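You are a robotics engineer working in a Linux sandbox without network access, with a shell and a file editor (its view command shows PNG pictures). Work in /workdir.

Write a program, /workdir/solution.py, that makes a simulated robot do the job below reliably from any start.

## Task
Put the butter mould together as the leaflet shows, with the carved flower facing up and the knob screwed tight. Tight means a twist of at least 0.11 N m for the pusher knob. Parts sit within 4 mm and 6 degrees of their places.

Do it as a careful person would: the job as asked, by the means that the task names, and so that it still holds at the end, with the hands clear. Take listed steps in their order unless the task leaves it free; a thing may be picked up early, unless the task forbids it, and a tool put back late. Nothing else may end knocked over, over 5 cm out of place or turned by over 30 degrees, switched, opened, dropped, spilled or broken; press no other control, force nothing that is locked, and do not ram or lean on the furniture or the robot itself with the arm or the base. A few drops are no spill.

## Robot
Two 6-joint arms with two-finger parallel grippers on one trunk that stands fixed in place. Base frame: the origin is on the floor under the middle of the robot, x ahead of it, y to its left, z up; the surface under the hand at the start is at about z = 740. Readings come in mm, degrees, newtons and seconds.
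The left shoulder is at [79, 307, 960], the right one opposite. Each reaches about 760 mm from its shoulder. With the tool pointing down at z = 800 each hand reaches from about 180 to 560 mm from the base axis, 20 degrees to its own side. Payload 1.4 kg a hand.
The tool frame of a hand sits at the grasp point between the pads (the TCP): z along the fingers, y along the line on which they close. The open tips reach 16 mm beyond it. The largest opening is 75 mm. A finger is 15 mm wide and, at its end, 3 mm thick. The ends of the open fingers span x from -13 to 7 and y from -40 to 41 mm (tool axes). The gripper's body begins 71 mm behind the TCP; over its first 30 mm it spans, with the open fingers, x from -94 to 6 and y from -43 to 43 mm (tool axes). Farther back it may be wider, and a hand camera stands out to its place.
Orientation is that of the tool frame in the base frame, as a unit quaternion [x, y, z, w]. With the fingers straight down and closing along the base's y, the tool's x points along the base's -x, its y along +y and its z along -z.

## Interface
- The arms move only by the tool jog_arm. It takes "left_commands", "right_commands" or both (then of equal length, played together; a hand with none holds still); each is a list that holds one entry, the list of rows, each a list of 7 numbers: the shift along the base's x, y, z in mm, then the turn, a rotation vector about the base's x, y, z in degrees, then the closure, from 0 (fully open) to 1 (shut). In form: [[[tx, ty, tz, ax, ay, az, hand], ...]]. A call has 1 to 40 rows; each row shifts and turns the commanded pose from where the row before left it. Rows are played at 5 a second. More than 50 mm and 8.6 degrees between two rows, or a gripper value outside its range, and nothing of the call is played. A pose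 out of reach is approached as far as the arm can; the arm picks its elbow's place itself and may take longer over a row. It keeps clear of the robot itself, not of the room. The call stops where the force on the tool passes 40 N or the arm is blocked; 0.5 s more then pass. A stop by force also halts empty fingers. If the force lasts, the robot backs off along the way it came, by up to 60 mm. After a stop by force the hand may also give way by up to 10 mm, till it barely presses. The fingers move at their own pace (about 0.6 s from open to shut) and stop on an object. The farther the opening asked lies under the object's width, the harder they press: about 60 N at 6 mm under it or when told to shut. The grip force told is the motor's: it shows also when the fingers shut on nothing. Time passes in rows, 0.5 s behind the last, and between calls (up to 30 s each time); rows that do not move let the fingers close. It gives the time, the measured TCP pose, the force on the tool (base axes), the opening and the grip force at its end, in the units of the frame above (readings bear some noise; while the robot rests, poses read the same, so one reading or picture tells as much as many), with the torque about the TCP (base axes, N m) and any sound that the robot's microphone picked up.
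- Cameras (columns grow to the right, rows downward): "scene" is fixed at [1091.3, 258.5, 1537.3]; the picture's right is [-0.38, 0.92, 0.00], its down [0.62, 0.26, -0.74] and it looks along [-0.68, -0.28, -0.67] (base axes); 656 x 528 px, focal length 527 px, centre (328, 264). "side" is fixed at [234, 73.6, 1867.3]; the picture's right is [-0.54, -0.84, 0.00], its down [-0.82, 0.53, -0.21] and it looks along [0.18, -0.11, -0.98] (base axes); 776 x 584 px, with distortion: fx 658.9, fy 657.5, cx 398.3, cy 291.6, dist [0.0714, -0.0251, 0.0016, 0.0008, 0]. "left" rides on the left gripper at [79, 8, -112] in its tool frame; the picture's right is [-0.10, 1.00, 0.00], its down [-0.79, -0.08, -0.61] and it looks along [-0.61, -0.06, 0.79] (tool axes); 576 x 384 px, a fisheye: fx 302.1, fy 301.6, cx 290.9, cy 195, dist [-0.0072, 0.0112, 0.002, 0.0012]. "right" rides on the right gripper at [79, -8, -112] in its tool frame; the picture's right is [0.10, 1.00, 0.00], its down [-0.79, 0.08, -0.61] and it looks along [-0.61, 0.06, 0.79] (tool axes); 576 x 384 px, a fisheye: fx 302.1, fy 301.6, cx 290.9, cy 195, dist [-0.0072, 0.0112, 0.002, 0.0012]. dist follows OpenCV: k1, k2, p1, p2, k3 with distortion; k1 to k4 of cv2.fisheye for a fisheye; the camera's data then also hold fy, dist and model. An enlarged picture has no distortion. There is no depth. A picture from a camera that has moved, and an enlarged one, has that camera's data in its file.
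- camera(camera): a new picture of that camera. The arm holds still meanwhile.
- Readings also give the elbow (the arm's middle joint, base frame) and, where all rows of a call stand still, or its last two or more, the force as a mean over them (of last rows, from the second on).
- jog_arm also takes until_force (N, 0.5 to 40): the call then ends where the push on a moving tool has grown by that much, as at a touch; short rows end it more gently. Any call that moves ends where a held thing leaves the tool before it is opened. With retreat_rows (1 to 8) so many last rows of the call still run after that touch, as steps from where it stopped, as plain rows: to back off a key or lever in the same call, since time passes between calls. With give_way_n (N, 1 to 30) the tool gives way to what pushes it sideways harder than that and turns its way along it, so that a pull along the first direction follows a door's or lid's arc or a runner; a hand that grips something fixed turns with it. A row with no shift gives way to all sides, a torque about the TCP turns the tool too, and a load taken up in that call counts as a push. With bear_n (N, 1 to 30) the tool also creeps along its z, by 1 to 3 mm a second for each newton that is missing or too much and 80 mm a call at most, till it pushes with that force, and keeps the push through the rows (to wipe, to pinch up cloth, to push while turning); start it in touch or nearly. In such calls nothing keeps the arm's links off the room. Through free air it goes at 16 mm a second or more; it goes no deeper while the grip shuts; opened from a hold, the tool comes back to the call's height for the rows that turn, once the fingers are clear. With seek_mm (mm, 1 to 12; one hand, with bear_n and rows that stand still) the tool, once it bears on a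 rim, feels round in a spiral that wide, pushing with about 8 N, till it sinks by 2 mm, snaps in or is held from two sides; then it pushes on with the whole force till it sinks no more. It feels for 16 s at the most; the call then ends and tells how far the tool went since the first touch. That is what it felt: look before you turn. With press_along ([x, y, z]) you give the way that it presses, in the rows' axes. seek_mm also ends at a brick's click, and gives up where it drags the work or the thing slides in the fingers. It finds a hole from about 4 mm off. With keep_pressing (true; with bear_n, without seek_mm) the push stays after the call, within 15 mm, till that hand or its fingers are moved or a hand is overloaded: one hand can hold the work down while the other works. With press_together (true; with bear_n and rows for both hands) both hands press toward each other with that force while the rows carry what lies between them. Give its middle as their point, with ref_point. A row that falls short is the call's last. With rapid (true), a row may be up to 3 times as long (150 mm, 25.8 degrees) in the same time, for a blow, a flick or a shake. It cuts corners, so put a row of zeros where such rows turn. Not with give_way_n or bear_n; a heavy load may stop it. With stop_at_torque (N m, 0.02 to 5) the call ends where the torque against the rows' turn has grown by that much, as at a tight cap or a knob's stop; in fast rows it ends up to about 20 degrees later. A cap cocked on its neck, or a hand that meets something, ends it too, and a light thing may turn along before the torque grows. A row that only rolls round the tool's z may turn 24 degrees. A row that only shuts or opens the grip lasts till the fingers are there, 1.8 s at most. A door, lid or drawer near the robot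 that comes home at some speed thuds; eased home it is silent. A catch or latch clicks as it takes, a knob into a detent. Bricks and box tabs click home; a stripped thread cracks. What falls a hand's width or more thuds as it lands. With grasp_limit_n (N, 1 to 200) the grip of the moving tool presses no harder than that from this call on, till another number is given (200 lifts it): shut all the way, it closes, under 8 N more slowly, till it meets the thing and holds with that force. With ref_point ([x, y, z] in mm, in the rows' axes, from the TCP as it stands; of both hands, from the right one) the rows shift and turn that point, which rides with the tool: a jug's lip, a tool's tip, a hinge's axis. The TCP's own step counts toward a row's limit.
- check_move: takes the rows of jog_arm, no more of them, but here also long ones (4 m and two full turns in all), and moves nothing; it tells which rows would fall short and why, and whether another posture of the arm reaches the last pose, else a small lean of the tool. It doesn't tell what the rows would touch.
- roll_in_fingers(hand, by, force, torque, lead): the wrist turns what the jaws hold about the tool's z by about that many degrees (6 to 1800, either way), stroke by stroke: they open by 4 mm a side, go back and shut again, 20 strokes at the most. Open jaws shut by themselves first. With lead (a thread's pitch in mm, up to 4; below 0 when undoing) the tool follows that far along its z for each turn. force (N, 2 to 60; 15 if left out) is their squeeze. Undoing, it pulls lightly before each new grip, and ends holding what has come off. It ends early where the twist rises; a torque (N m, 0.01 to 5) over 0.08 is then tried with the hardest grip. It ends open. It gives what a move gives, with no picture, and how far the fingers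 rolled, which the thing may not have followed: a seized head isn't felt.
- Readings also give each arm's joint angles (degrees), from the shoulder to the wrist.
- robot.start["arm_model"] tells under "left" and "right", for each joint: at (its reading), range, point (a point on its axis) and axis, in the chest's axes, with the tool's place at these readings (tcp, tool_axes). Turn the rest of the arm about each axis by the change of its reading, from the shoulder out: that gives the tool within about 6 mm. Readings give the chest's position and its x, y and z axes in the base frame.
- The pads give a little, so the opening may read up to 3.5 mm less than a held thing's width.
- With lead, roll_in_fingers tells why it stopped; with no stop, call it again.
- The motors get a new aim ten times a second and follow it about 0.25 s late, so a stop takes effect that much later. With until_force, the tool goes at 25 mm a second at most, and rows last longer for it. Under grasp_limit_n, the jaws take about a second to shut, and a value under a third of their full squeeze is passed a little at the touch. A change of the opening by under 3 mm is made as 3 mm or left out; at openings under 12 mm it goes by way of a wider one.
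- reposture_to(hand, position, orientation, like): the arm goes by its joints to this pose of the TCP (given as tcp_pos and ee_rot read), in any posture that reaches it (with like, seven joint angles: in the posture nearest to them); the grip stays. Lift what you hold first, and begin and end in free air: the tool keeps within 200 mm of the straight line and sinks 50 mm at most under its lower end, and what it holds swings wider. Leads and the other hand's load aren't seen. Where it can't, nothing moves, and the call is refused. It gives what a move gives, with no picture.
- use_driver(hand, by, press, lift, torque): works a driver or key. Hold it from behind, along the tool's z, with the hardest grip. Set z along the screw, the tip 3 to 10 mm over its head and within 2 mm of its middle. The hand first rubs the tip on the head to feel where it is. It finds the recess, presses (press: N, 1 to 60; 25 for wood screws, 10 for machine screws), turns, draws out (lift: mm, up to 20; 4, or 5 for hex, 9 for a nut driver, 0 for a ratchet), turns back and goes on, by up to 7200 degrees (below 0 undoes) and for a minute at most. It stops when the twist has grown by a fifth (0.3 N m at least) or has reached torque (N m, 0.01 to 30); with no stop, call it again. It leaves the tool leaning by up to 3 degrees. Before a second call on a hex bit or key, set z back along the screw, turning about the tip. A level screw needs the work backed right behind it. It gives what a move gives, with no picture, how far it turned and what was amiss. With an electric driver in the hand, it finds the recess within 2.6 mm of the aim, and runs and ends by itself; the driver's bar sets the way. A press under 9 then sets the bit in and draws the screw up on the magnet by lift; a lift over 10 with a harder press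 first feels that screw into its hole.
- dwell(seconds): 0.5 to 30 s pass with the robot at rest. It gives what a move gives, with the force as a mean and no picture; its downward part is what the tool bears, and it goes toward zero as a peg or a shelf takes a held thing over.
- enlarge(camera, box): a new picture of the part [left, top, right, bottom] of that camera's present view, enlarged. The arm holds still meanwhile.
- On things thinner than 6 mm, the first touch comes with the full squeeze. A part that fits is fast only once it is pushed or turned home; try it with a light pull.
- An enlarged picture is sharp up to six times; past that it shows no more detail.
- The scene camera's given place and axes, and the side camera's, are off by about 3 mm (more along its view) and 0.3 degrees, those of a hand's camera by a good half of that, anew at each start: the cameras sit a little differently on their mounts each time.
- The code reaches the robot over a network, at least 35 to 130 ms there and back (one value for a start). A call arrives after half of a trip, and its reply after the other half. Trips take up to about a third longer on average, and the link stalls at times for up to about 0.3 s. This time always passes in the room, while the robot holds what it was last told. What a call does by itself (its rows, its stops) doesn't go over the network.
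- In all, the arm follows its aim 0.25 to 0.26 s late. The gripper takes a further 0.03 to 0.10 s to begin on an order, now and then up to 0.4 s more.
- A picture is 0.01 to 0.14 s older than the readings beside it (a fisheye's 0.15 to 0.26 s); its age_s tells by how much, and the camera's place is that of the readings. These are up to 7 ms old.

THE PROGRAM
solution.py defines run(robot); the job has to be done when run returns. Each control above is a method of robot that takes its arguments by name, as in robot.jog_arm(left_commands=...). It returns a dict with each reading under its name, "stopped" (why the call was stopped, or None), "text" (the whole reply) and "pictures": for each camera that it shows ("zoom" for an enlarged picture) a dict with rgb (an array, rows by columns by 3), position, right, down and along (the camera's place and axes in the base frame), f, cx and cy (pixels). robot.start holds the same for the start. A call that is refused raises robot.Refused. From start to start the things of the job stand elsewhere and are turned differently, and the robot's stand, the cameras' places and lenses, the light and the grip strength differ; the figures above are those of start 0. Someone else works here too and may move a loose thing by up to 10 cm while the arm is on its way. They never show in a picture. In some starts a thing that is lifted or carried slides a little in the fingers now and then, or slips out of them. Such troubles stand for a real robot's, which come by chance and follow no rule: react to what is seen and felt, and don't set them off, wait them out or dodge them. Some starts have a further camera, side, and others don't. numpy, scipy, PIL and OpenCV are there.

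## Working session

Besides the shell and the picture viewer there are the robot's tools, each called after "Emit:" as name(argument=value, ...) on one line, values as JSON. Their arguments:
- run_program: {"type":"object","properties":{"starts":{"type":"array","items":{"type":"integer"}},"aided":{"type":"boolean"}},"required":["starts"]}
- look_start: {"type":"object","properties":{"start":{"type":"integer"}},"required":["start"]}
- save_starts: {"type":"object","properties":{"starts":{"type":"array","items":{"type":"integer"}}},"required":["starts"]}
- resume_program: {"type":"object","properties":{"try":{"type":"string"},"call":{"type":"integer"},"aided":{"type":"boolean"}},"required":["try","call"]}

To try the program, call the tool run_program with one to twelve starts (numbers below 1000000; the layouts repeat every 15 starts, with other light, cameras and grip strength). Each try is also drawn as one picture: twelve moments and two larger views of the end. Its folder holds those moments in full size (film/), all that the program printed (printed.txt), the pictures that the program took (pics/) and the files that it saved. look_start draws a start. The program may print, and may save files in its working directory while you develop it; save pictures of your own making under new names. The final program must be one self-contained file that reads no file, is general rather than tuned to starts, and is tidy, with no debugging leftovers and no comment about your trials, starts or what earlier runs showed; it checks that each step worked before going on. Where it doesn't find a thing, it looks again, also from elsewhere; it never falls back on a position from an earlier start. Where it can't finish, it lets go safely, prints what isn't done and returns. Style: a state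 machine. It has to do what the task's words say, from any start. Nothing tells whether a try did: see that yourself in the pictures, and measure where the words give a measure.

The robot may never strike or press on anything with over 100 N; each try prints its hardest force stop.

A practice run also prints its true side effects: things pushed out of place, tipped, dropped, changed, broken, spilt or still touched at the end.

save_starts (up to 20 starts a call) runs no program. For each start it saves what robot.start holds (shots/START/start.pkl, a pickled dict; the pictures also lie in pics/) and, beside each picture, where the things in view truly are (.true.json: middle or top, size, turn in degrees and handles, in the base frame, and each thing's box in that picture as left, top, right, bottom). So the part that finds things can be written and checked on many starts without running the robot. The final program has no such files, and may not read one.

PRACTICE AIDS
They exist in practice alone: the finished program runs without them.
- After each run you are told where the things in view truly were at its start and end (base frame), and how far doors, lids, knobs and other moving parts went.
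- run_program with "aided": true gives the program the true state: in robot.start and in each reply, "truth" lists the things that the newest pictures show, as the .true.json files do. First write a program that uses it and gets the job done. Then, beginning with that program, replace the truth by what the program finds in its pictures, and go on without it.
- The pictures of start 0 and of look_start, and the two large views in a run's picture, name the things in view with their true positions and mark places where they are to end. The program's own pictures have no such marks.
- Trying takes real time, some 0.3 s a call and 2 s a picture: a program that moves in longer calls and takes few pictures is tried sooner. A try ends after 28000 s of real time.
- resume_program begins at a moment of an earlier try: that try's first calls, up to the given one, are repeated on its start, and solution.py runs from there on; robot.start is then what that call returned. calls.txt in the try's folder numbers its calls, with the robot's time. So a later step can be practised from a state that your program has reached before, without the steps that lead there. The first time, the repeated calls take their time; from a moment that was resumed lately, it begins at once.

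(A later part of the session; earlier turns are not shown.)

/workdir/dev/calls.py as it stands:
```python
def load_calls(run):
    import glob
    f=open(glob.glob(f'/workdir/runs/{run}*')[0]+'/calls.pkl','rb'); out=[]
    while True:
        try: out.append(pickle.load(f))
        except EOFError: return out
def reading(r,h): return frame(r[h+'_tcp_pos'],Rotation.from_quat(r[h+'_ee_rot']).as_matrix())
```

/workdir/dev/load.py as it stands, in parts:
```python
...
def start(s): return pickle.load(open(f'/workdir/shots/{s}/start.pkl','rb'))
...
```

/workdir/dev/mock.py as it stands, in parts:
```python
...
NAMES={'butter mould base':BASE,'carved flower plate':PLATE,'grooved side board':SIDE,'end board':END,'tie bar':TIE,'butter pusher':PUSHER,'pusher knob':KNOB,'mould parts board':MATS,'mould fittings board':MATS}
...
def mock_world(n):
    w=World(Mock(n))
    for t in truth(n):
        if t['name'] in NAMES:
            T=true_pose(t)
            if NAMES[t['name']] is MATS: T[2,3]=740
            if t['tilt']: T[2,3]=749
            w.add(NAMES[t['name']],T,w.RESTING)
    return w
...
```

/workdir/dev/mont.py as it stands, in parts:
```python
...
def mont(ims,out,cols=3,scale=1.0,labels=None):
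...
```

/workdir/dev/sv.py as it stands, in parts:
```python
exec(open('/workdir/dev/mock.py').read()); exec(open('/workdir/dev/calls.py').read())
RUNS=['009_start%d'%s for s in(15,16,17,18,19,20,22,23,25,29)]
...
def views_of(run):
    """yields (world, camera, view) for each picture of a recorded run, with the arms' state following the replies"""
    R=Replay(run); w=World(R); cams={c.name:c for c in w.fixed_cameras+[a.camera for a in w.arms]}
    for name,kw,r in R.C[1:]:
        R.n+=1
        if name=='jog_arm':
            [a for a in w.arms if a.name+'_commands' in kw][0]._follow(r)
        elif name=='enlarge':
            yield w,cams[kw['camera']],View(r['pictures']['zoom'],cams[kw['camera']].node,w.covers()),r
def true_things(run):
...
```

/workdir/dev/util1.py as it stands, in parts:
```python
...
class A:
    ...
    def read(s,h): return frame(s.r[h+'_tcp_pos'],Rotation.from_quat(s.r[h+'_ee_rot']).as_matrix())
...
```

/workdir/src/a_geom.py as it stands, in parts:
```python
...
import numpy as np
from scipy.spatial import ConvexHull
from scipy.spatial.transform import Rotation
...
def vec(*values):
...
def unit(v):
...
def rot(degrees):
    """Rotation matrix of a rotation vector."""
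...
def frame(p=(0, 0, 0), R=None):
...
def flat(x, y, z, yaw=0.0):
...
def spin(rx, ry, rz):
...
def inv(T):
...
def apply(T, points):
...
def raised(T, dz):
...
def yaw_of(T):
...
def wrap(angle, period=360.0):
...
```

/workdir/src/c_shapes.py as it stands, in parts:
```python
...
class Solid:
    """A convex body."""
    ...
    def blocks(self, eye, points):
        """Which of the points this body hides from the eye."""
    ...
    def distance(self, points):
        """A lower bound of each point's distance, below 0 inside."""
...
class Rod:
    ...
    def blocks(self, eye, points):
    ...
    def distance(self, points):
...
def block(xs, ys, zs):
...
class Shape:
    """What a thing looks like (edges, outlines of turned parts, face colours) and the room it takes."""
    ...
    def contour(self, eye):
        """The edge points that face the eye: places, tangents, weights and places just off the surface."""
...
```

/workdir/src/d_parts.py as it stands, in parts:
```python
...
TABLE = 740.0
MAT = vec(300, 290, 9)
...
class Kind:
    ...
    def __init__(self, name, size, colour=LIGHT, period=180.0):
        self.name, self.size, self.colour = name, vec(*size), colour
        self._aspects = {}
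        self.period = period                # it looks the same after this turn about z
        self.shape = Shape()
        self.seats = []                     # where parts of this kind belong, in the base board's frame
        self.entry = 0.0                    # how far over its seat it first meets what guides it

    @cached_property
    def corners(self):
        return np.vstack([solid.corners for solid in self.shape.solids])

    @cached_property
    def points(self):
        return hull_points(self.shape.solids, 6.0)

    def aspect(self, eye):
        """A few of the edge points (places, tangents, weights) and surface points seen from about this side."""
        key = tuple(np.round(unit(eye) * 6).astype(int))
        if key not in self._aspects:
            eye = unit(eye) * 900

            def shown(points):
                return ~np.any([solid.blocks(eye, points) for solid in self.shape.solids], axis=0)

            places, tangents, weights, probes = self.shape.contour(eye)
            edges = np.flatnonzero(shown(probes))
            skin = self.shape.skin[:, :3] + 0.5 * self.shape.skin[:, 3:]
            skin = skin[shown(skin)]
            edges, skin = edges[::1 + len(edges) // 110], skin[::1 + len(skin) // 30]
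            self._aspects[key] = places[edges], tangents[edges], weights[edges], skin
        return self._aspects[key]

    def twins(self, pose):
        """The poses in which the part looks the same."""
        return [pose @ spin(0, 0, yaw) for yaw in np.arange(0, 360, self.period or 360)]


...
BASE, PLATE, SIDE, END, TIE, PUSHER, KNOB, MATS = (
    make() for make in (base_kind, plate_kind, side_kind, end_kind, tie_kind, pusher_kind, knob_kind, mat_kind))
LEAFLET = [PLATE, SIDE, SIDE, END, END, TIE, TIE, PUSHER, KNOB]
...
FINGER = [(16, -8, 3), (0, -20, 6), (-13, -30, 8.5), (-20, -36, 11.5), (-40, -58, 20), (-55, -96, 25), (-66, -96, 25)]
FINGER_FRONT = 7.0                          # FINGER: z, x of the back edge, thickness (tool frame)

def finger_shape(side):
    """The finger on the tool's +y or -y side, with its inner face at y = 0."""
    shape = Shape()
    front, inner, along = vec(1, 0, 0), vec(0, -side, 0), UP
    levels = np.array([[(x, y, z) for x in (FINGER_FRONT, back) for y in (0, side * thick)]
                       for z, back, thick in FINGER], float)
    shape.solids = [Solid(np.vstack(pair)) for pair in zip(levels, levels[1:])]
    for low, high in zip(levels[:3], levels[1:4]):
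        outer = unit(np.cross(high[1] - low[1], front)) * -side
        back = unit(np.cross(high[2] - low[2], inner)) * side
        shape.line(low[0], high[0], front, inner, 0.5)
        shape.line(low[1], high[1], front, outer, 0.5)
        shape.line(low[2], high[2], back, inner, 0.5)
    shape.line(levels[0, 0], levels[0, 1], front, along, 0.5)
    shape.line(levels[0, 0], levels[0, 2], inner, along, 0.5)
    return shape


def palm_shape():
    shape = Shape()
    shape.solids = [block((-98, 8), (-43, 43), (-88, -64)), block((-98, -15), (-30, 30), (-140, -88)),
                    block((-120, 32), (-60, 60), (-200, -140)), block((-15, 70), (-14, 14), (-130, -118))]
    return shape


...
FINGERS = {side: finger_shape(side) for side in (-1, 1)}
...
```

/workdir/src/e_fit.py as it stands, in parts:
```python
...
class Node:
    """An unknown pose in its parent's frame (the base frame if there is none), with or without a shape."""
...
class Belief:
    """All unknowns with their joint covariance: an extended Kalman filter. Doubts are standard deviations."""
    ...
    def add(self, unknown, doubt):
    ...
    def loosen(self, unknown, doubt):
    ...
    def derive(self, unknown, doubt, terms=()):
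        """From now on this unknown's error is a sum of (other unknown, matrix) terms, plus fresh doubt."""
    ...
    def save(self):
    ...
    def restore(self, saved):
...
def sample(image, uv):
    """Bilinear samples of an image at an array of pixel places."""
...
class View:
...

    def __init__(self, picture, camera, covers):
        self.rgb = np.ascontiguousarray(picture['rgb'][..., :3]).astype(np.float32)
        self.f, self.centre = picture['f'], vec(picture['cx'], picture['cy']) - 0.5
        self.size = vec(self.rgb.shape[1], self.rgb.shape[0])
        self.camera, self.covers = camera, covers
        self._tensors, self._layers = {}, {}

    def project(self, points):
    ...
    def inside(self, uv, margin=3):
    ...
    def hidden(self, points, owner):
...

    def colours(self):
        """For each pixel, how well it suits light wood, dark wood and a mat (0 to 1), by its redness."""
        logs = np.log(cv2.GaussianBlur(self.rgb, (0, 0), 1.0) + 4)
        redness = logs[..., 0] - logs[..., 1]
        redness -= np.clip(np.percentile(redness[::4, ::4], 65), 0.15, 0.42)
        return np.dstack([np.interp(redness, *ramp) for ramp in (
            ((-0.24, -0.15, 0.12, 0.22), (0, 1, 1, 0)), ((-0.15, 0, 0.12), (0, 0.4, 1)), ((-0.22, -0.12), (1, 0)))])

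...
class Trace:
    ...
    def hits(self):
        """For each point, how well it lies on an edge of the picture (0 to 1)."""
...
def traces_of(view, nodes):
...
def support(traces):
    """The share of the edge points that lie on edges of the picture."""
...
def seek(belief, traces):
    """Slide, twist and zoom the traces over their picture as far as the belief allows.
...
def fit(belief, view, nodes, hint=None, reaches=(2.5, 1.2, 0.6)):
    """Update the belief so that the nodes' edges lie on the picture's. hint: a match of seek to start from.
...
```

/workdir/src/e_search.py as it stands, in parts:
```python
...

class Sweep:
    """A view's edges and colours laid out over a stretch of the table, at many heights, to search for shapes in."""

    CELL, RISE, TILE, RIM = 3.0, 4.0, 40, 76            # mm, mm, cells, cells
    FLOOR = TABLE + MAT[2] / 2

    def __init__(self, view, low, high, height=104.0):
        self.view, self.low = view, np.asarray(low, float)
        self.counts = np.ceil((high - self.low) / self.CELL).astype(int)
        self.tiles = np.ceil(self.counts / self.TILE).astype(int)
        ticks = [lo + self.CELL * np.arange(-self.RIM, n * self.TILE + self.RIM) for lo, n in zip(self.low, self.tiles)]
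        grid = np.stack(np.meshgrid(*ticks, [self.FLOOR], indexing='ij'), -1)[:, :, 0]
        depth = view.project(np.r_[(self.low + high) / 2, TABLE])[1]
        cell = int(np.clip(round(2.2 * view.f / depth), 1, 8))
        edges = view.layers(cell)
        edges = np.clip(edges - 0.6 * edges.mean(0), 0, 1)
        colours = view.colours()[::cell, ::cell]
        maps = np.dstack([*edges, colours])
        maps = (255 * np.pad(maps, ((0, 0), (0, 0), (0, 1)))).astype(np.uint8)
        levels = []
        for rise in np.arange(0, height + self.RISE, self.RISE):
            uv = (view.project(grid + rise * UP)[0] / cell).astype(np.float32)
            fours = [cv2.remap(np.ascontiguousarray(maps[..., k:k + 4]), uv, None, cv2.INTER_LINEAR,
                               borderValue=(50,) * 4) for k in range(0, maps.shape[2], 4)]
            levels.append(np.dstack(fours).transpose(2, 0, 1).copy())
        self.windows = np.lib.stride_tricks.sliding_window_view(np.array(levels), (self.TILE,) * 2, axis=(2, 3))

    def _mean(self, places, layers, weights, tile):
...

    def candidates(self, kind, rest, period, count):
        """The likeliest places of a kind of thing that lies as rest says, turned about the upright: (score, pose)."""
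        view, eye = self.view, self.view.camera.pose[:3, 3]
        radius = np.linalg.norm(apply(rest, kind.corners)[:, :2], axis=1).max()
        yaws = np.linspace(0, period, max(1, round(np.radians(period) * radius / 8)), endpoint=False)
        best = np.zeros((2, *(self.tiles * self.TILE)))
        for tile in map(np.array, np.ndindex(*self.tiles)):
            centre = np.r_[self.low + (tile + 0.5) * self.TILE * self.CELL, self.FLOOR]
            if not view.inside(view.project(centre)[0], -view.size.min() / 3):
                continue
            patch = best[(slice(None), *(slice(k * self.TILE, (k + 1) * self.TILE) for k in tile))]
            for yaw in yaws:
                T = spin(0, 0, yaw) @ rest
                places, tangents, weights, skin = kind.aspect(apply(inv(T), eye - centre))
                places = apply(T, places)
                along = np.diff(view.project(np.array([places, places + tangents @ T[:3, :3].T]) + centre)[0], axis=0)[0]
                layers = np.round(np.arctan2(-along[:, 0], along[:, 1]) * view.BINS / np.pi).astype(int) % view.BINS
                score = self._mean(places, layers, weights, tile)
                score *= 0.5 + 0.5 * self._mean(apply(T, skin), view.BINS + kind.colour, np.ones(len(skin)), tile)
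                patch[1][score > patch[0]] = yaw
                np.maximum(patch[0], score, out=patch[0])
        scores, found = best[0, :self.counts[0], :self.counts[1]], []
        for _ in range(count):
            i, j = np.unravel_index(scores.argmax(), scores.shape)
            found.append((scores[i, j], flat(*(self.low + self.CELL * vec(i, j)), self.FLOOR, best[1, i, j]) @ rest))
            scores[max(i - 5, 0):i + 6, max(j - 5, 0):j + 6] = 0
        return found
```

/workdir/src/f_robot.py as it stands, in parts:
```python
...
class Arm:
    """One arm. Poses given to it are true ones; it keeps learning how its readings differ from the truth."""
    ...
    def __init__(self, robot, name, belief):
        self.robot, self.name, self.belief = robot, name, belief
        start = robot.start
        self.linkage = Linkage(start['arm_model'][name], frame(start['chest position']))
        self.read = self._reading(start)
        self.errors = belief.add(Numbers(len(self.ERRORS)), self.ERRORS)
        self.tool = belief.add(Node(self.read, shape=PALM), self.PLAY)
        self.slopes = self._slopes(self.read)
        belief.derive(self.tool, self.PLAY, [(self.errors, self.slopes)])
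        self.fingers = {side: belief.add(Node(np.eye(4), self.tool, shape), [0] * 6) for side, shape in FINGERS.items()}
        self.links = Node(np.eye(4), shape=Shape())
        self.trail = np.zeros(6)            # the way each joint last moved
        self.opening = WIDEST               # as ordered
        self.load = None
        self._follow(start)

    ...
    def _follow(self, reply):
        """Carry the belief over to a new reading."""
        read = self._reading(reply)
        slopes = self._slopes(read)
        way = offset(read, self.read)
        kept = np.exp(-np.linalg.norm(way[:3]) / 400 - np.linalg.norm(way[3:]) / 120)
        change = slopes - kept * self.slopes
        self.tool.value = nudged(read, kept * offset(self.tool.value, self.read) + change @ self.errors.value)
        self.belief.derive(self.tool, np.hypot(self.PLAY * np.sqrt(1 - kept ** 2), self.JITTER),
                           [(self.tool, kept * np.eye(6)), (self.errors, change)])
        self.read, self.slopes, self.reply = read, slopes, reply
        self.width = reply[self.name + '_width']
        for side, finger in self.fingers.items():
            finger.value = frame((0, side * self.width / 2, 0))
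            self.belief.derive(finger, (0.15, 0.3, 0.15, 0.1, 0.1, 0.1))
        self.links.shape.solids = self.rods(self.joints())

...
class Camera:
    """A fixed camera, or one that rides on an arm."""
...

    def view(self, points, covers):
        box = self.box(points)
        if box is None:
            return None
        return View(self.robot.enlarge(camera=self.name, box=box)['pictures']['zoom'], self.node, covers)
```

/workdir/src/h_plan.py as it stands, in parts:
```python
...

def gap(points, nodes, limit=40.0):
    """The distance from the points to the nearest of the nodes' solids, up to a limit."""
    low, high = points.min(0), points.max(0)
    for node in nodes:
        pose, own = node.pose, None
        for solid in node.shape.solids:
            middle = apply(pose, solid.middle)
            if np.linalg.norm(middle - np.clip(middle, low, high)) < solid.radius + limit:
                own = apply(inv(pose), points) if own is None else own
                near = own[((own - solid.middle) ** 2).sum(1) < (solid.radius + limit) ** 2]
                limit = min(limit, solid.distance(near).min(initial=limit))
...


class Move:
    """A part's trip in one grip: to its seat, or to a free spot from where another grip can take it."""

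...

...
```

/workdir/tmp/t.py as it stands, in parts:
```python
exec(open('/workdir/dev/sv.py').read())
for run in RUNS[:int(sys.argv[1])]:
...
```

View /tmp/m.png

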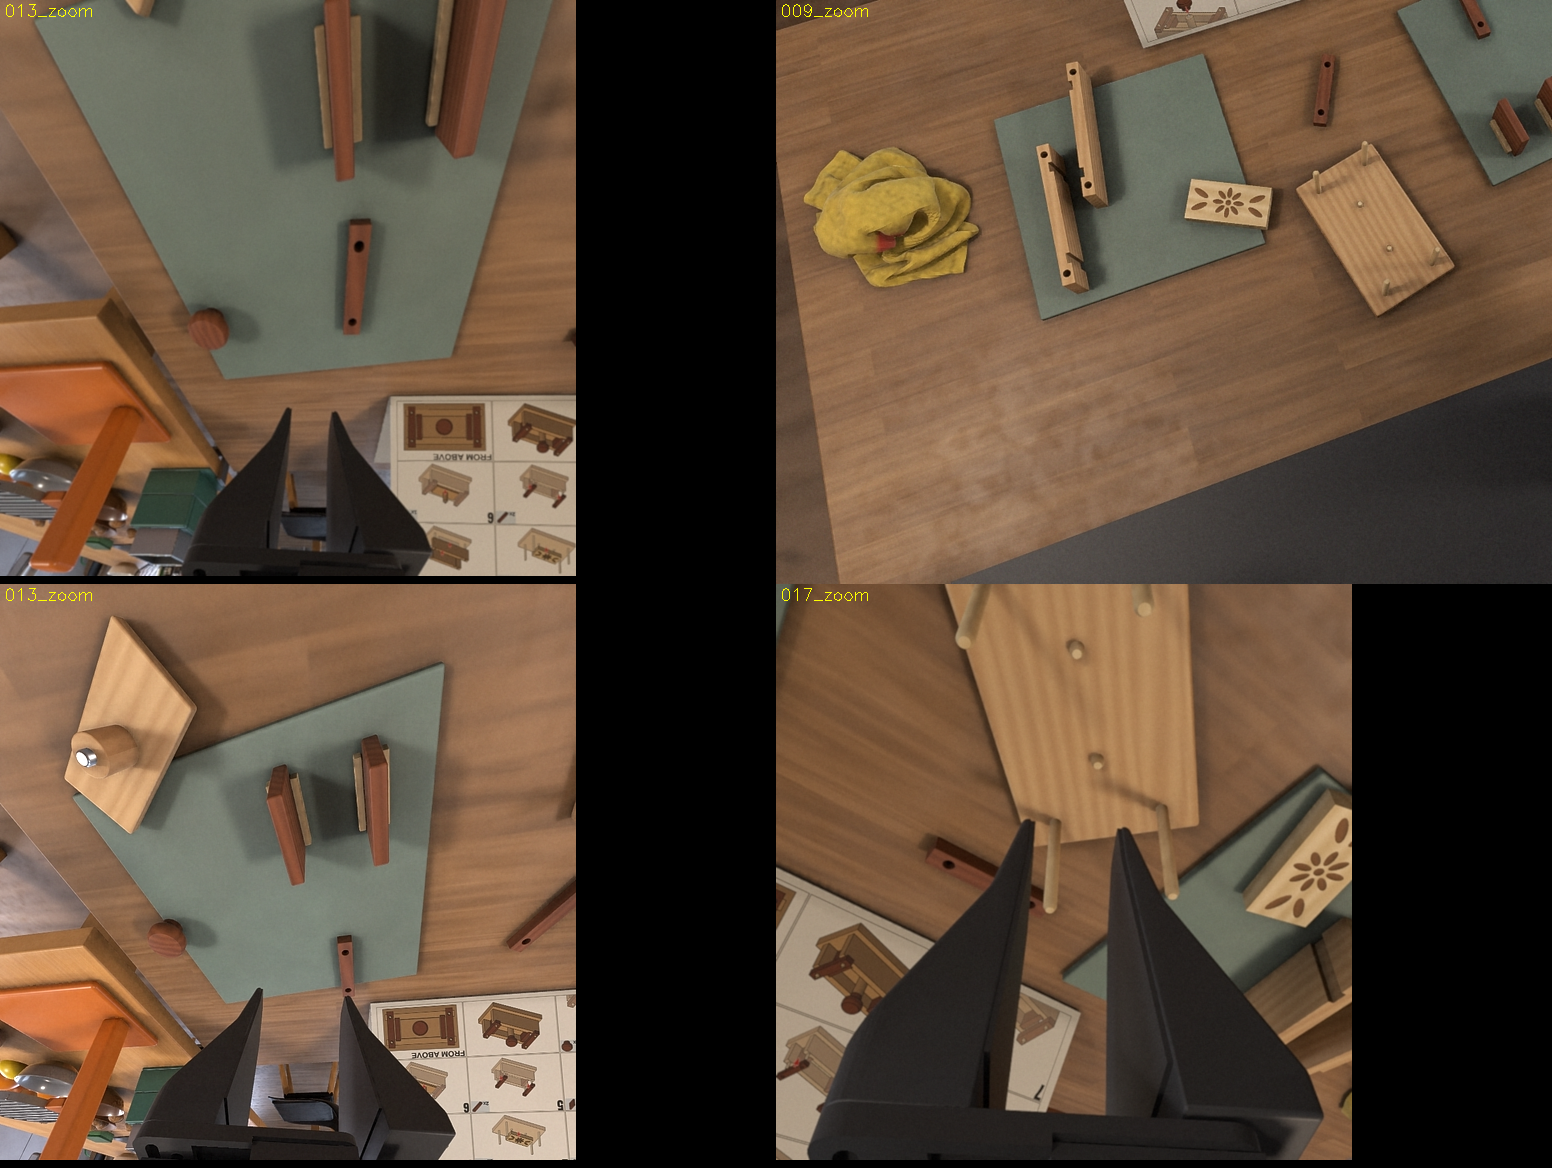

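```bash
cd /workdir && python3 - <<'E'
import re
p='src/d_parts.py'; s=open(p).read()
a=s.index("    def aspect(self, eye):"); b=s.index("    def twins(self, pose):")
s=s[:a]+s[b:]
s=s.replace("        self._aspects = {}\n","")
a=s.index("def finger_shape(side):"); b=s.index("def palm_shape():")
s=s[:a]+'''def finger_shape(side):
    """The finger on the tool's +y or -y side, with its inner face at y = 0."""
    shape = Shape()
    levels = np.array([[(x, y, z) for x in (FINGER_FRONT, back) for y in (0, side * thick)]
                       for z, back, thick in FINGER], float)
    shape.solids = [Solid(np.vstack(pair)) for pair in zip(levels, levels[1:])]
    return shape


'''+s[b:]
open(p,'w').write(s)

p='src/f_robot.py'; s=open(p).read()
s=s.replace("""{side: belief.add(Node(np.eye(4), self.tool, shape), [0] * 6) for side, shape in FINGERS.items()}""","""{side: Node(np.eye(4), self.tool, shape) for side, shape in FINGERS.items()}""")
s=s.replace("""            self.belief.derive(finger, (0.15, 0.3, 0.15, 0.1, 0.1, 0.1))\n""","")
open(p,'w').write(s)

p='src/a_geom.py'; s=open(p).read()
s=s.replace("from scipy.spatial import ConvexHull","from scipy.optimize import linprog\nfrom scipy.spatial import ConvexHull")
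open(p,'w').write(s)

p='src/e_search.py'; s=open(p).read()
s=s.replace('''class Sweep:
''','''class Figure:
    """What a thing, with all that is fitted on it, shows from any side. members: (kind, pose) pairs."""

    def __init__(self, members):
        self.members, self._aspects = members, {}
        self.corners = np.vstack([apply(pose, kind.corners) for kind, pose in members])

    def _shown(self, eye, points):
        return ~np.any([solid.blocks(apply(inv(pose), eye), apply(inv(pose), points))
                        for kind, pose in self.members for solid in kind.shape.solids], axis=0)

    def aspect(self, eye):
        """A few edge points (place, tangent, weight) and surface points (place, colour) seen from about this side."""
        key = tuple(np.round(unit(eye) * 6).astype(int))
        if key not in self._aspects:
            eye, edges, skin = unit(eye) * 900, [], []
            for kind, pose in self.members:
                places, tangents, weights, probes = kind.shape.contour(apply(inv(pose), eye))
                rows = np.c_[apply(pose, places), tangents @ pose[:3, :3].T, weights]
                edges.append(rows[self._shown(eye, apply(pose, probes))])
                points = apply(pose, kind.shape.skin[:, :3] + 0.5 * kind.shape.skin[:, 3:])
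                skin.append(np.c_[points, np.full(len(points), kind.colour)][self._shown(eye, points)])
            edges, skin = np.vstack(edges), np.vstack(skin)
            self._aspects[key] = edges[::1 + len(edges) // 110], skin[::1 + len(skin) // 30]
        return self._aspects[key]


class Sweep:
''')
a=s.index("    def candidates(")
s=s[:a]+'''    def candidates(self, figure, rest, period, count):
        """The likeliest places of a figure that lies as rest says, turned about the upright: (score, pose)."""
        view, eye = self.view, self.view.camera.pose[:3, 3]
        radius = np.linalg.norm(apply(rest, figure.corners)[:, :2], axis=1).max()
        yaws = np.linspace(0, period, max(1, round(np.radians(period) * radius / 8)), endpoint=False)
        best = np.zeros((2, *(self.tiles * self.TILE)))
        for tile in map(np.array, np.ndindex(*self.tiles)):
            centre = np.r_[self.low + (tile + 0.5) * self.TILE * self.CELL, self.FLOOR]
            if not view.inside(view.project(centre)[0], -view.size.min() / 3):
                continue
            patch = best[(slice(None), *(slice(k * self.TILE, (k + 1) * self.TILE) for k in tile))]
            for yaw in yaws:
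                T = spin(0, 0, yaw) @ rest
                edges, skin = figure.aspect(apply(inv(T), eye - centre))
                ends = apply(T, [edges[:, :3], edges[:, :3] + edges[:, 3:6]])
                along = np.diff(view.project(ends + centre)[0], axis=0)[0]
                layers = np.round(np.arctan2(-along[:, 0], along[:, 1]) * view.BINS / np.pi).astype(int) % view.BINS
                colour = self._mean(apply(T, skin[:, :3]), view.BINS + skin[:, 3].astype(int), np.ones(len(skin)), tile)
                score = self._mean(ends[0], layers, edges[:, 6], tile) * (0.5 + 0.5 * colour)
                patch[1][score > patch[0]] = yaw
                np.maximum(patch[0], score, out=patch[0])
        scores, found = best[0, :self.counts[0], :self.counts[1]], []
        for _ in range(count):
            i, j = np.unravel_index(scores.argmax(), scores.shape)
            found.append((scores[i, j], flat(*(self.low + self.CELL * vec(i, j)), self.FLOOR, best[1, i, j]) @ rest))
            scores[max(i - 5, 0):i + 6, max(j - 5, 0):j + 6] = 0
        return found
'''
s=s.replace("colours = view.colours()[::cell, ::cell]","colours = view.colours[::cell, ::cell]")
open(p,'w').write(s)

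p='src/e_fit.py'; s=open(p).read()
s=s.replace("    def colours(self):\n","    @cached_property\n    def colours(self):\n")
open(p,'w').write(s)
E
cat > src/g_world.py <<'E'


# ---------------------------------------------------------------- what is where

class Thing(Node):
    """A part or a mat. Its parent is a tool while it is held, and the base board once it is fitted."""

    def __init__(self, kind):
        super().__init__(np.eye(4), shape=kind.shape)
        self.kind = kind
        self.found = False

    def box(self, margin=0.0):
        """Corners of the box round it, in the base frame."""
        x, y, z = self.kind.size
        x, y = x / 2 + margin, y / 2 + margin
        return apply(self.pose, [(a, b, c) for a in (-x, x) for b in (-y, y) for c in (-margin, z + margin)])


def fixture(pose, *solids):
    node = Node(pose, shape=Shape())
    node.shape.solids = list(solids)
    return node


def gap(points, nodes, limit=40.0):
    """The distance from the points to the nearest of the nodes' solids, up to a limit."""
    low, high = points.min(0), points.max(0)
    for node in nodes:
        pose, own = node.pose, None
        for solid in node.shape.solids:
            middle = apply(pose, solid.middle)
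            if np.linalg.norm(middle - np.clip(middle, low, high)) < solid.radius + limit:
                own = apply(inv(pose), points) if own is None else own
                near = own[((own - solid.middle) ** 2).sum(1) < (solid.radius + limit) ** 2]
                limit = min(limit, solid.distance(near).min(initial=limit))
    return limit


class World:
    """The robot's picture of itself and of the things on the table."""

    SEEN = 0.5                                            # least support for a shape to count as seen
    RESTING = vec(8, 8, 0.2, 0.1, 0.1, 6)                 # doubts about a thing that lies flat,
    LEANING = vec(8, 8, 4, 5, 5, 6)                       # one that may lean on an edge,
    GRIPPED = vec(2, 0.3, 2, 0.8, 2.5, 0.8)               # and one in the fingers (tool axes)
    SLIPPED = vec(6, 0.5, 6, 1, 7, 1)
    FITTED = vec(0.5, 0.5, 0.5, 0.4, 0.4, 0.4)

    def __init__(self, robot):
        self.robot, self.belief = robot, Belief()
        self.arms = [Arm(robot, name, self.belief) for name in ('right', 'left')]
        for arm in self.arms:
            arm.camera = Camera(robot, arm.name, self.belief, arm)
        self.fixed_cameras = [Camera(robot, name, self.belief) for name in ('scene', 'side')
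                              if name in robot.start['pictures']]
        self.stock = [self.belief.add(Thing(kind), [0] * 6) for kind in (BASE, MATS, MATS, *LEAFLET)]
        self.base = self.stock[0]
        self.fixtures = [fixture(np.eye(4), block((-100, 140), (-450, 450), (TABLE, TABLE + 100)))]

    @property
    def things(self):
        return [thing for thing in self.stock if (self.base if thing.parent is self.base else thing).found]

    @property
    def missing(self):
        return [thing for thing in self.stock if not thing.found]

    def of_kind(self, kind):
        return [thing for thing in self.things if thing.kind is kind]

    def family(self, root):
        return [root] + [thing for thing in self.stock if thing.parent is root]

    def attach(self, thing, parent, doubt, pose=None):
        """Give a thing a new parent (None: the table), and start afresh with its pose."""
        pose = thing.pose if pose is None else pose
        thing.parent, thing.value, thing.found = parent, inv(parent.pose) @ pose if parent else pose, True
        self.belief.derive(thing, doubt)

    def lose(self, thing):
        self.attach(thing, None, [0] * 6)
        thing.found = False

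    def bedded(self, kind, pose):
        """How a thing with this face down comes to rest here, on the table or a mat: its pose and the doubts."""
        if kind is MATS:
            return flat(*pose[:2, 3], TABLE, yaw_of(pose)), self.RESTING
        points = apply(pose, kind.points)
        middle, floor = (points.min(0) + points.max(0)) / 2, points[:, 2].min()
        foot = points[points[:, 2] < floor + 0.5]
        probes = np.vstack([middle, foot])
        mats = self.of_kind(MATS)
        depths = np.max([(MAT[:2] / 2 - np.abs(apply(inv(mat.pose), probes)[:, :2])).min(1) for mat in mats]
                        + [np.full(len(probes), -99.0)], axis=0)
        if depths[0] > 8:
            return raised(pose, TABLE + MAT[2] - floor), self.RESTING
        if depths.max() < -4:
            return raised(pose, TABLE - floor), self.RESTING if len(mats) == 2 else self.LEANING
        rows = np.c_[foot[:, :2] - middle[:2], np.ones(len(foot))]
        a, b, c = linprog([0, 0, 1], -rows, -MAT[2] * (depths[1:] > 0), bounds=[(-0.3, 0.3)] * 2 + [(0, None)]).x
        tipped = frame((*middle[:2], TABLE + c), rot(np.degrees([b, -a, 0])))
        return tipped @ frame((-middle[0], -middle[1], -floor)) @ pose, self.LEANING

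    def lay(self, thing, pose):
        pose, doubt = self.bedded(thing.kind, pose)
        self.attach(thing, None, doubt, pose)

    def covers(self):
        robot = [node for arm in self.arms for node in (arm.tool, arm.links, *arm.fingers.values())]
        return self.things + self.fixtures + robot

    def lock(self, view, root, stray=None):
        """Fit a thing, with all that is fitted on it, to a view. stray: how far it may have moved unnoticed.

        Returns how well the picture bears it out; None if it is hidden there.
        """
        belief, nodes = self.belief, self.family(root)
        view.covers = self.covers()
        if sum(trace.weights.sum() for trace in traces_of(view, nodes)) < 14:
            return None
        before, results = belief.save(), []
        for doubt, handicap in [(np.zeros(6), 0.0)] + [(stray, 0.05)] * (stray is not None):
            belief.restore(before)
            belief.loosen(root, doubt)
            prior = belief.save()
            for hint in seek(belief, traces_of(view, nodes)) or [None]:
                surprise = fit(belief, view, nodes, hint)
                results.append((support(traces_of(view, nodes)) - handicap - 0.0015 * surprise ** 2, belief.save()))
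                belief.restore(prior)
        score, after = max(results, key=lambda result: result[0])
        belief.restore(after if score > self.SEEN else before)
        return score

    def stray(self, thing):
        if thing.parent is None:
            return vec(10, 10, 0.3, 0.3, 0.3, 5)
        return self.SLIPPED

    def look(self, cameras, things, points=None):
        """Look at things with these cameras. Returns for each thing its best support, 0 if it didn't show."""
        points = np.vstack([thing.box(8) for thing in things]) if points is None else points
        best = dict.fromkeys(things, 0.0)
        for camera in cameras:
            view = camera.view(points)
            for thing in things if view else ():
                best[thing] = max(best[thing], self.lock(view, thing, self.stray(thing)) or 0.0)
        return best
E
python3 - <<'E'
p='/workdir/src/f_robot.py'; s=open(p).read()
s=s.replace("def view(self, points, covers):","def view(self, points):").replace("['zoom'], self.node, covers)","['zoom'], self.node)")
open(p,'w').write(s)
p='/workdir/src/e_fit.py'; s=open(p).read()
s=s.replace("def __init__(self, picture, camera, covers):","def __init__(self, picture, camera):").replace("self.camera, self.covers = camera, covers","self.camera, self.covers = camera, []")
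open(p,'w').write(s)
p='/workdir/src/h_plan.py'; s=open(p).read()
a=s.index("def gap(points"); b=s.index("class Move:")
s=s[:a]+s[b:]
open(p,'w').write(s)
p='/workdir/dev/sv.py'; s=open(p).read()
s=s.replace(".node,w.covers())",".node)")
open(p,'w').write(s)
p='/workdir/dev/mock.py'; s=open(p).read()
s=s.replace("w.add(NAMES[t['name']],T,w.RESTING)","w.attach([m for m in w.missing if m.kind is NAMES[t['name']]][0],None,w.RESTING,T)")
open(p,'w').write(s)
E
cat > src/g_xfind.py <<'E'


class Finder:
    """Searches pictures for the things that are missing."""

    LEAD = 0.22                             # least score in a sweep that is worth a try
    SURE = 0.56                             # least merit of a find

    def __init__(self, world):
        self.world = world
        self.figures = {kind: Figure([(kind, np.eye(4))]) for kind in {thing.kind for thing in world.stock}}

    def figure(self, thing):
        fitted = self.world.family(thing)[1:]
        if not fitted:
            return self.figures[thing.kind]
        return Figure([(thing.kind, np.eye(4))] + [(part.kind, part.value) for part in fitted])

    @staticmethod
    def tint(view, thing):
        """How well the colours in the picture suit the thing."""
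        points = apply(thing.pose, thing.shape.skin[:, :3] + 0.5 * thing.shape.skin[:, 3:])
        uv = view.project(points)[0]
        shown = view.inside(uv)
        shown[shown] = ~view.hidden(points[shown], thing)
        return sample(view.colours, uv[shown])[:, thing.kind.colour].mean() if shown.any() else 0.0

    def clashes(self, thing):
        """Whether it lies inside something else."""
        flat_too = thing.kind is MATS
        others = [t for t in self.world.things if t not in self.world.family(thing) and (t.kind is MATS) == flat_too]
        inner = thing.shape.skin[:, :3] - 4 * thing.shape.skin[:, 3:]
        return gap(apply(thing.pose, inner), others, 1.0) < 0

    def merit(self, thing, pose, views):
        """Lay a thing at a pose and fit it to the views. Returns how well they bear it out."""
        world = self.world
        world.lay(thing, pose)
        scores = []
        for view in views:
            score = None if self.clashes(thing) else world.lock(view, thing)
            if score is not None:
                scores.append(score * (0.6 + 0.4 * self.tint(view, thing)))
                if max(scores) < 0.4:
                    break
        return 0.0 if not scores or self.clashes(thing) else (max(scores) + np.mean(scores)) / 2

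    def leads(self, thing, sweep, views):
        """The places in a sweep where the thing may be, as (merit, kind, pose)."""
        world, kind, eye = self.world, thing.kind, sweep.view.camera.pose[:3, 3]
        rest = spin(0, 0, yaw_of(thing.value) - 90) if thing is world.base else np.eye(4)
        found = []
        for score, pose in sweep.candidates(self.figure(thing), rest, kind.period, 4):
            if score > self.LEAD:
                before = world.belief.save()
                ray = pose[:3, 3] - eye
                pose = frame(ray * (world.bedded(kind, pose)[0][2, 3] - pose[2, 3]) / ray[2]) @ pose
                others = [view for view in views if view.camera is not sweep.view.camera and
                          view.inside(view.project(apply(pose, kind.corners))[0]).all()]
                merit = self.merit(thing, pose, [sweep.view] + others[:1])
                found.append((merit, kind, thing.pose, [sweep.view] + others[:1]))
                world.belief.restore(before)
                thing.found = False
        return found

    def search(self, sweeps):
        """Find what can be found in these sweeps: the mats first, as the rest may lie on them."""
        world, views = self.world, [sweep.view for sweep in sweeps]
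        for mats in (True, False):
            wanted = {thing.kind: thing for thing in world.missing if (thing.kind is MATS) == mats}
            leads = [lead for thing in wanted.values() for sweep in sweeps for lead in self.leads(thing, sweep, views)]
            self.all = getattr(self, 'all', []) + leads
            for merit, kind, pose, shown in sorted(leads, key=lambda lead: -lead[0]):
                thing = next((thing for thing in world.missing if thing.kind is kind), None)
                if thing and merit > self.SURE - 0.15:
                    before = world.belief.save()
                    flat_pose = flat(*pose[:3, 3], yaw_of(pose))
                    thing.merit = self.merit(thing, flat_pose, shown)
                    if thing.merit < self.SURE:
                        world.belief.restore(before)
                        thing.found = False
E
cat > dev/findcheck.py <<'E'
exec(open('/workdir/dev/sv.py').read())
import itertools
for run in [RUNS[int(a)] for a in sys.argv[2:]]:
    t0=time.time(); sweeps=[]
    ys=itertools.cycle([None,280,-110,-500])
    for w,c,v,r in views_of(run):
        if c.arm: break
        y=next(ys)
        if y is not None and c.name in sys.argv[1]: sweeps.append(Sweep(v,vec(200,y-210),vec(740,y+210)))
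        if c is w.fixed_cameras[-1] and y==-500: break
    F=Finder(w); F.search(sweeps)
    T=true_things(run)
    def err(kind,pose):
        e=[np.r_[pose[:3,3]-t[:3,3],wrap(yaw_of(pose)-yaw_of(t),kind.period or 1e-3)] for k,t,_ in T if k is kind]
        return min(e,key=lambda d:np.linalg.norm(d[:2]))
    good=lambda e: np.linalg.norm(e[:2])<16 and abs(e[3])<8
    print('==',run,[c.name for c in w.fixed_cameras],'%.0fs'%(time.time()-t0),'missing',[t.kind.name for t in w.missing])
    print('   ',' '.join('%s %.2f%s'%(t.kind.name[:5],t.merit,'' if good(err(t.kind,t.pose)) else ' BAD'+str(err(t.kind,t.pose))) for t in w.things))
    print('    best false:',' '.join('%s %.2f'%(k.name[:5],max([m for m,kk,p,_ in F.all if kk is k and not good(err(k,p))]+[0])) for k in (MATS,BASE,PLATE,SIDE,END,TIE,PUSHER,KNOB)))
E
(python3 dev/findcheck.py scene 0 1 2 3 4 > /tmp/a.txt 2>&1 &  python3 dev/findcheck.py scene 5 6 7 8 9 > /tmp/b.txt 2>&1; wait); cat /tmp/a.txt /tmp/b.txt
```

```text
== 009_start15 ['scene', 'side'] 14s missing []
    base  0.73 mat 0.74 mat 0.69 flowe 0.87 side  0.87 side  0.78 BAD[ -0.84  -0.75   0.01 179.88] end b 0.67 end b 0.64 tie b 0.73 tie b 0.65 BAD[-23.04 306.28   9.    86.95] pushe 0.82 knob 0.65
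    best false: mat 0.67 base  0.24 flowe 0.41 side  0.78 end b 0.56 tie b 0.49 pushe 0.40 knob 0.37
== 009_start16 ['scene', 'side'] 15s missing []
    base  0.74 mat 0.78 mat 0.61 flowe 0.87 side  0.87 side  0.76 BAD[   0.13    6.64    0.13 -179.72] end b 0.75 end b 0.72 tie b 0.72 tie b 0.67 pushe 0.71 knob 0.74
    best false: mat 0.59 base  0.27 flowe 0.42 side  0.74 end b 0.53 tie b 0.47 pushe 0.37 knob 0.38
== 009_start17 ['scene', 'side'] 14s missing ['mat']
    base  0.76 mat 0.59 flowe 0.85 side  0.81 side  0.80 end b 0.73 BAD[ -7.87 -19.8  -13.35   0.16] end b 0.63 tie b 0.80 tie b 0.59 BAD[  24.13 -366.47   -3.62   -4.48] pushe 0.71 knob 0.72 BAD[ -4.97 -20.22  -9.92   0.  ]
    best false: mat 0.55 base  0.00 flowe 0.41 side  0.74 end b 0.72 tie b 0.58 pushe 0.44 knob 0.71
== 009_start18 ['scene', 'side'] 14s missing []
    base  0.76 mat 0.68 mat 0.60 flowe 0.87 side  0.83 side  0.87 end b 0.76 end b 0.73 tie b 0.78 tie b 0.77 pushe 0.64 knob 0.71
    best false: mat 0.65 base  0.32 flowe 0.40 side  0.73 end b 0.42 tie b 0.49 pushe 0.36 knob 0.31
== 009_start19 ['scene', 'side'] 15s missing ['base board']
    mat 0.67 mat 0.61 flowe 0.91 side  0.88 side  0.83 BAD[ -0.77   3.71   0.03 179.9 ] end b 0.86 end b 0.81 tie b 0.80 tie b 0.70 pushe 0.75 knob 0.67
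    best false: mat 0.61 base  0.32 flowe 0.41 side  0.83 end b 0.57 tie b 0.50 pushe 0.44 knob 0.46
== 009_start20 ['scene', 'side'] 15s missing []
    base  0.73 mat 0.72 mat 0.60 flowe 0.89 side  0.90 side  0.87 end b 0.71 end b 0.69 tie b 0.69 tie b 0.57 BAD[-66.43 427.23  -0.    49.66] pushe 0.76 knob 0.60
    best false: mat 0.47 base  0.32 flowe 0.35 side  0.82 end b 0.42 tie b 0.53 pushe 0.52 knob 0.36
== 009_start22 ['scene', 'side'] 14s missing []
    base  0.77 mat 0.83 mat 0.57 flowe 0.91 side  0.87 side  0.81 BAD[  -0.16    3.15    0.04 -179.54] end b 0.75 end b 0.75 tie b 0.82 tie b 0.72 pushe 0.73 knob 0.74
    best false: mat 0.44 base  0.26 flowe 0.41 side  0.74 end b 0.59 tie b 0.53 pushe 0.47 knob 0.40
== 009_start23 ['scene', 'side'] 14s missing []
    base  0.75 mat 0.71 mat 0.67 flowe 0.85 side  0.86 side  0.78 end b 0.64 end b 0.62 tie b 0.78 tie b 0.75 pushe 0.75 knob 0.74
    best false: mat 0.62 base  0.46 flowe 0.37 side  0.71 end b 0.50 tie b 0.47 pushe 0.41 knob 0.29
== 009_start25 ['scene', 'side'] 15s missing []
    base  0.82 mat 0.65 mat 0.69 BAD[   3.51 -623.49   -0.04    1.12] flowe 0.88 side  0.91 side  0.80 BAD[   4.47    3.62    0.08 -179.46] end b 0.78 end b 0.78 tie b 0.78 tie b 0.70 pushe 0.77 knob 0.73
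    best false: mat 0.61 base  0.32 flowe 0.42 side  0.68 end b 0.49 tie b 0.50 pushe 0.44 knob 0.32
== 009_start29 ['scene', 'side'] 13s missing []
    base  0.74 mat 0.75 BAD[  17.52 -593.38   -0.06   -3.84] mat 0.58 flowe 0.88 side  0.77 BAD[ -4.64   1.58   0.04 179.58] side  0.75 BAD[ -5.12   2.08   0.06 179.93] end b 0.76 end b 0.76 tie b 0.76 tie b 0.72 pushe 0.63 knob 0.74
    best false: mat 0.75 base  0.31 flowe 0.46 side  0.77 end b 0.39 tie b 0.47 pushe 0.57 knob 0.34
```

```bash
cd /workdir && cat > dev/findview.py <<'E'
exec(open('/workdir/dev/sv.py').read())
import itertools
def overlay(view,nodes):
    im=np.clip(view.rgb[...,::-1]*1.2,0,255).astype(np.uint8).copy()
    for t in traces_of(view,nodes):
        for uv,h in zip(t.uv,t.hits()):
            cv2.circle(im,tuple(np.round(uv*16).astype(int)),12,(0,255,0) if h>0.35 else (255,0,255),-1,cv2.LINE_AA,4)
    return im
ims=[]
for run in [RUNS[int(a)] for a in sys.argv[2:]]:
    sweeps=[]
    ys=itertools.cycle([None,280,-110,-500])
    for w,c,v,r in views_of(run):
        if c.arm: break
        y=next(ys)
        if y is not None and c.name in sys.argv[1]: sweeps.append(Sweep(v,vec(200,y-210),vec(740,y+210)))
        if c is w.fixed_cameras[-1] and y==-500: break
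    F=Finder(w); F.search(sweeps)
    for s in sweeps: s.view.covers=w.covers(); ims.append(overlay(s.view,w.things))
mont(ims,'/tmp/m.png',3,0.9)
E
python3 dev/findview.py scene 2 4
```

```text
(no output)
```

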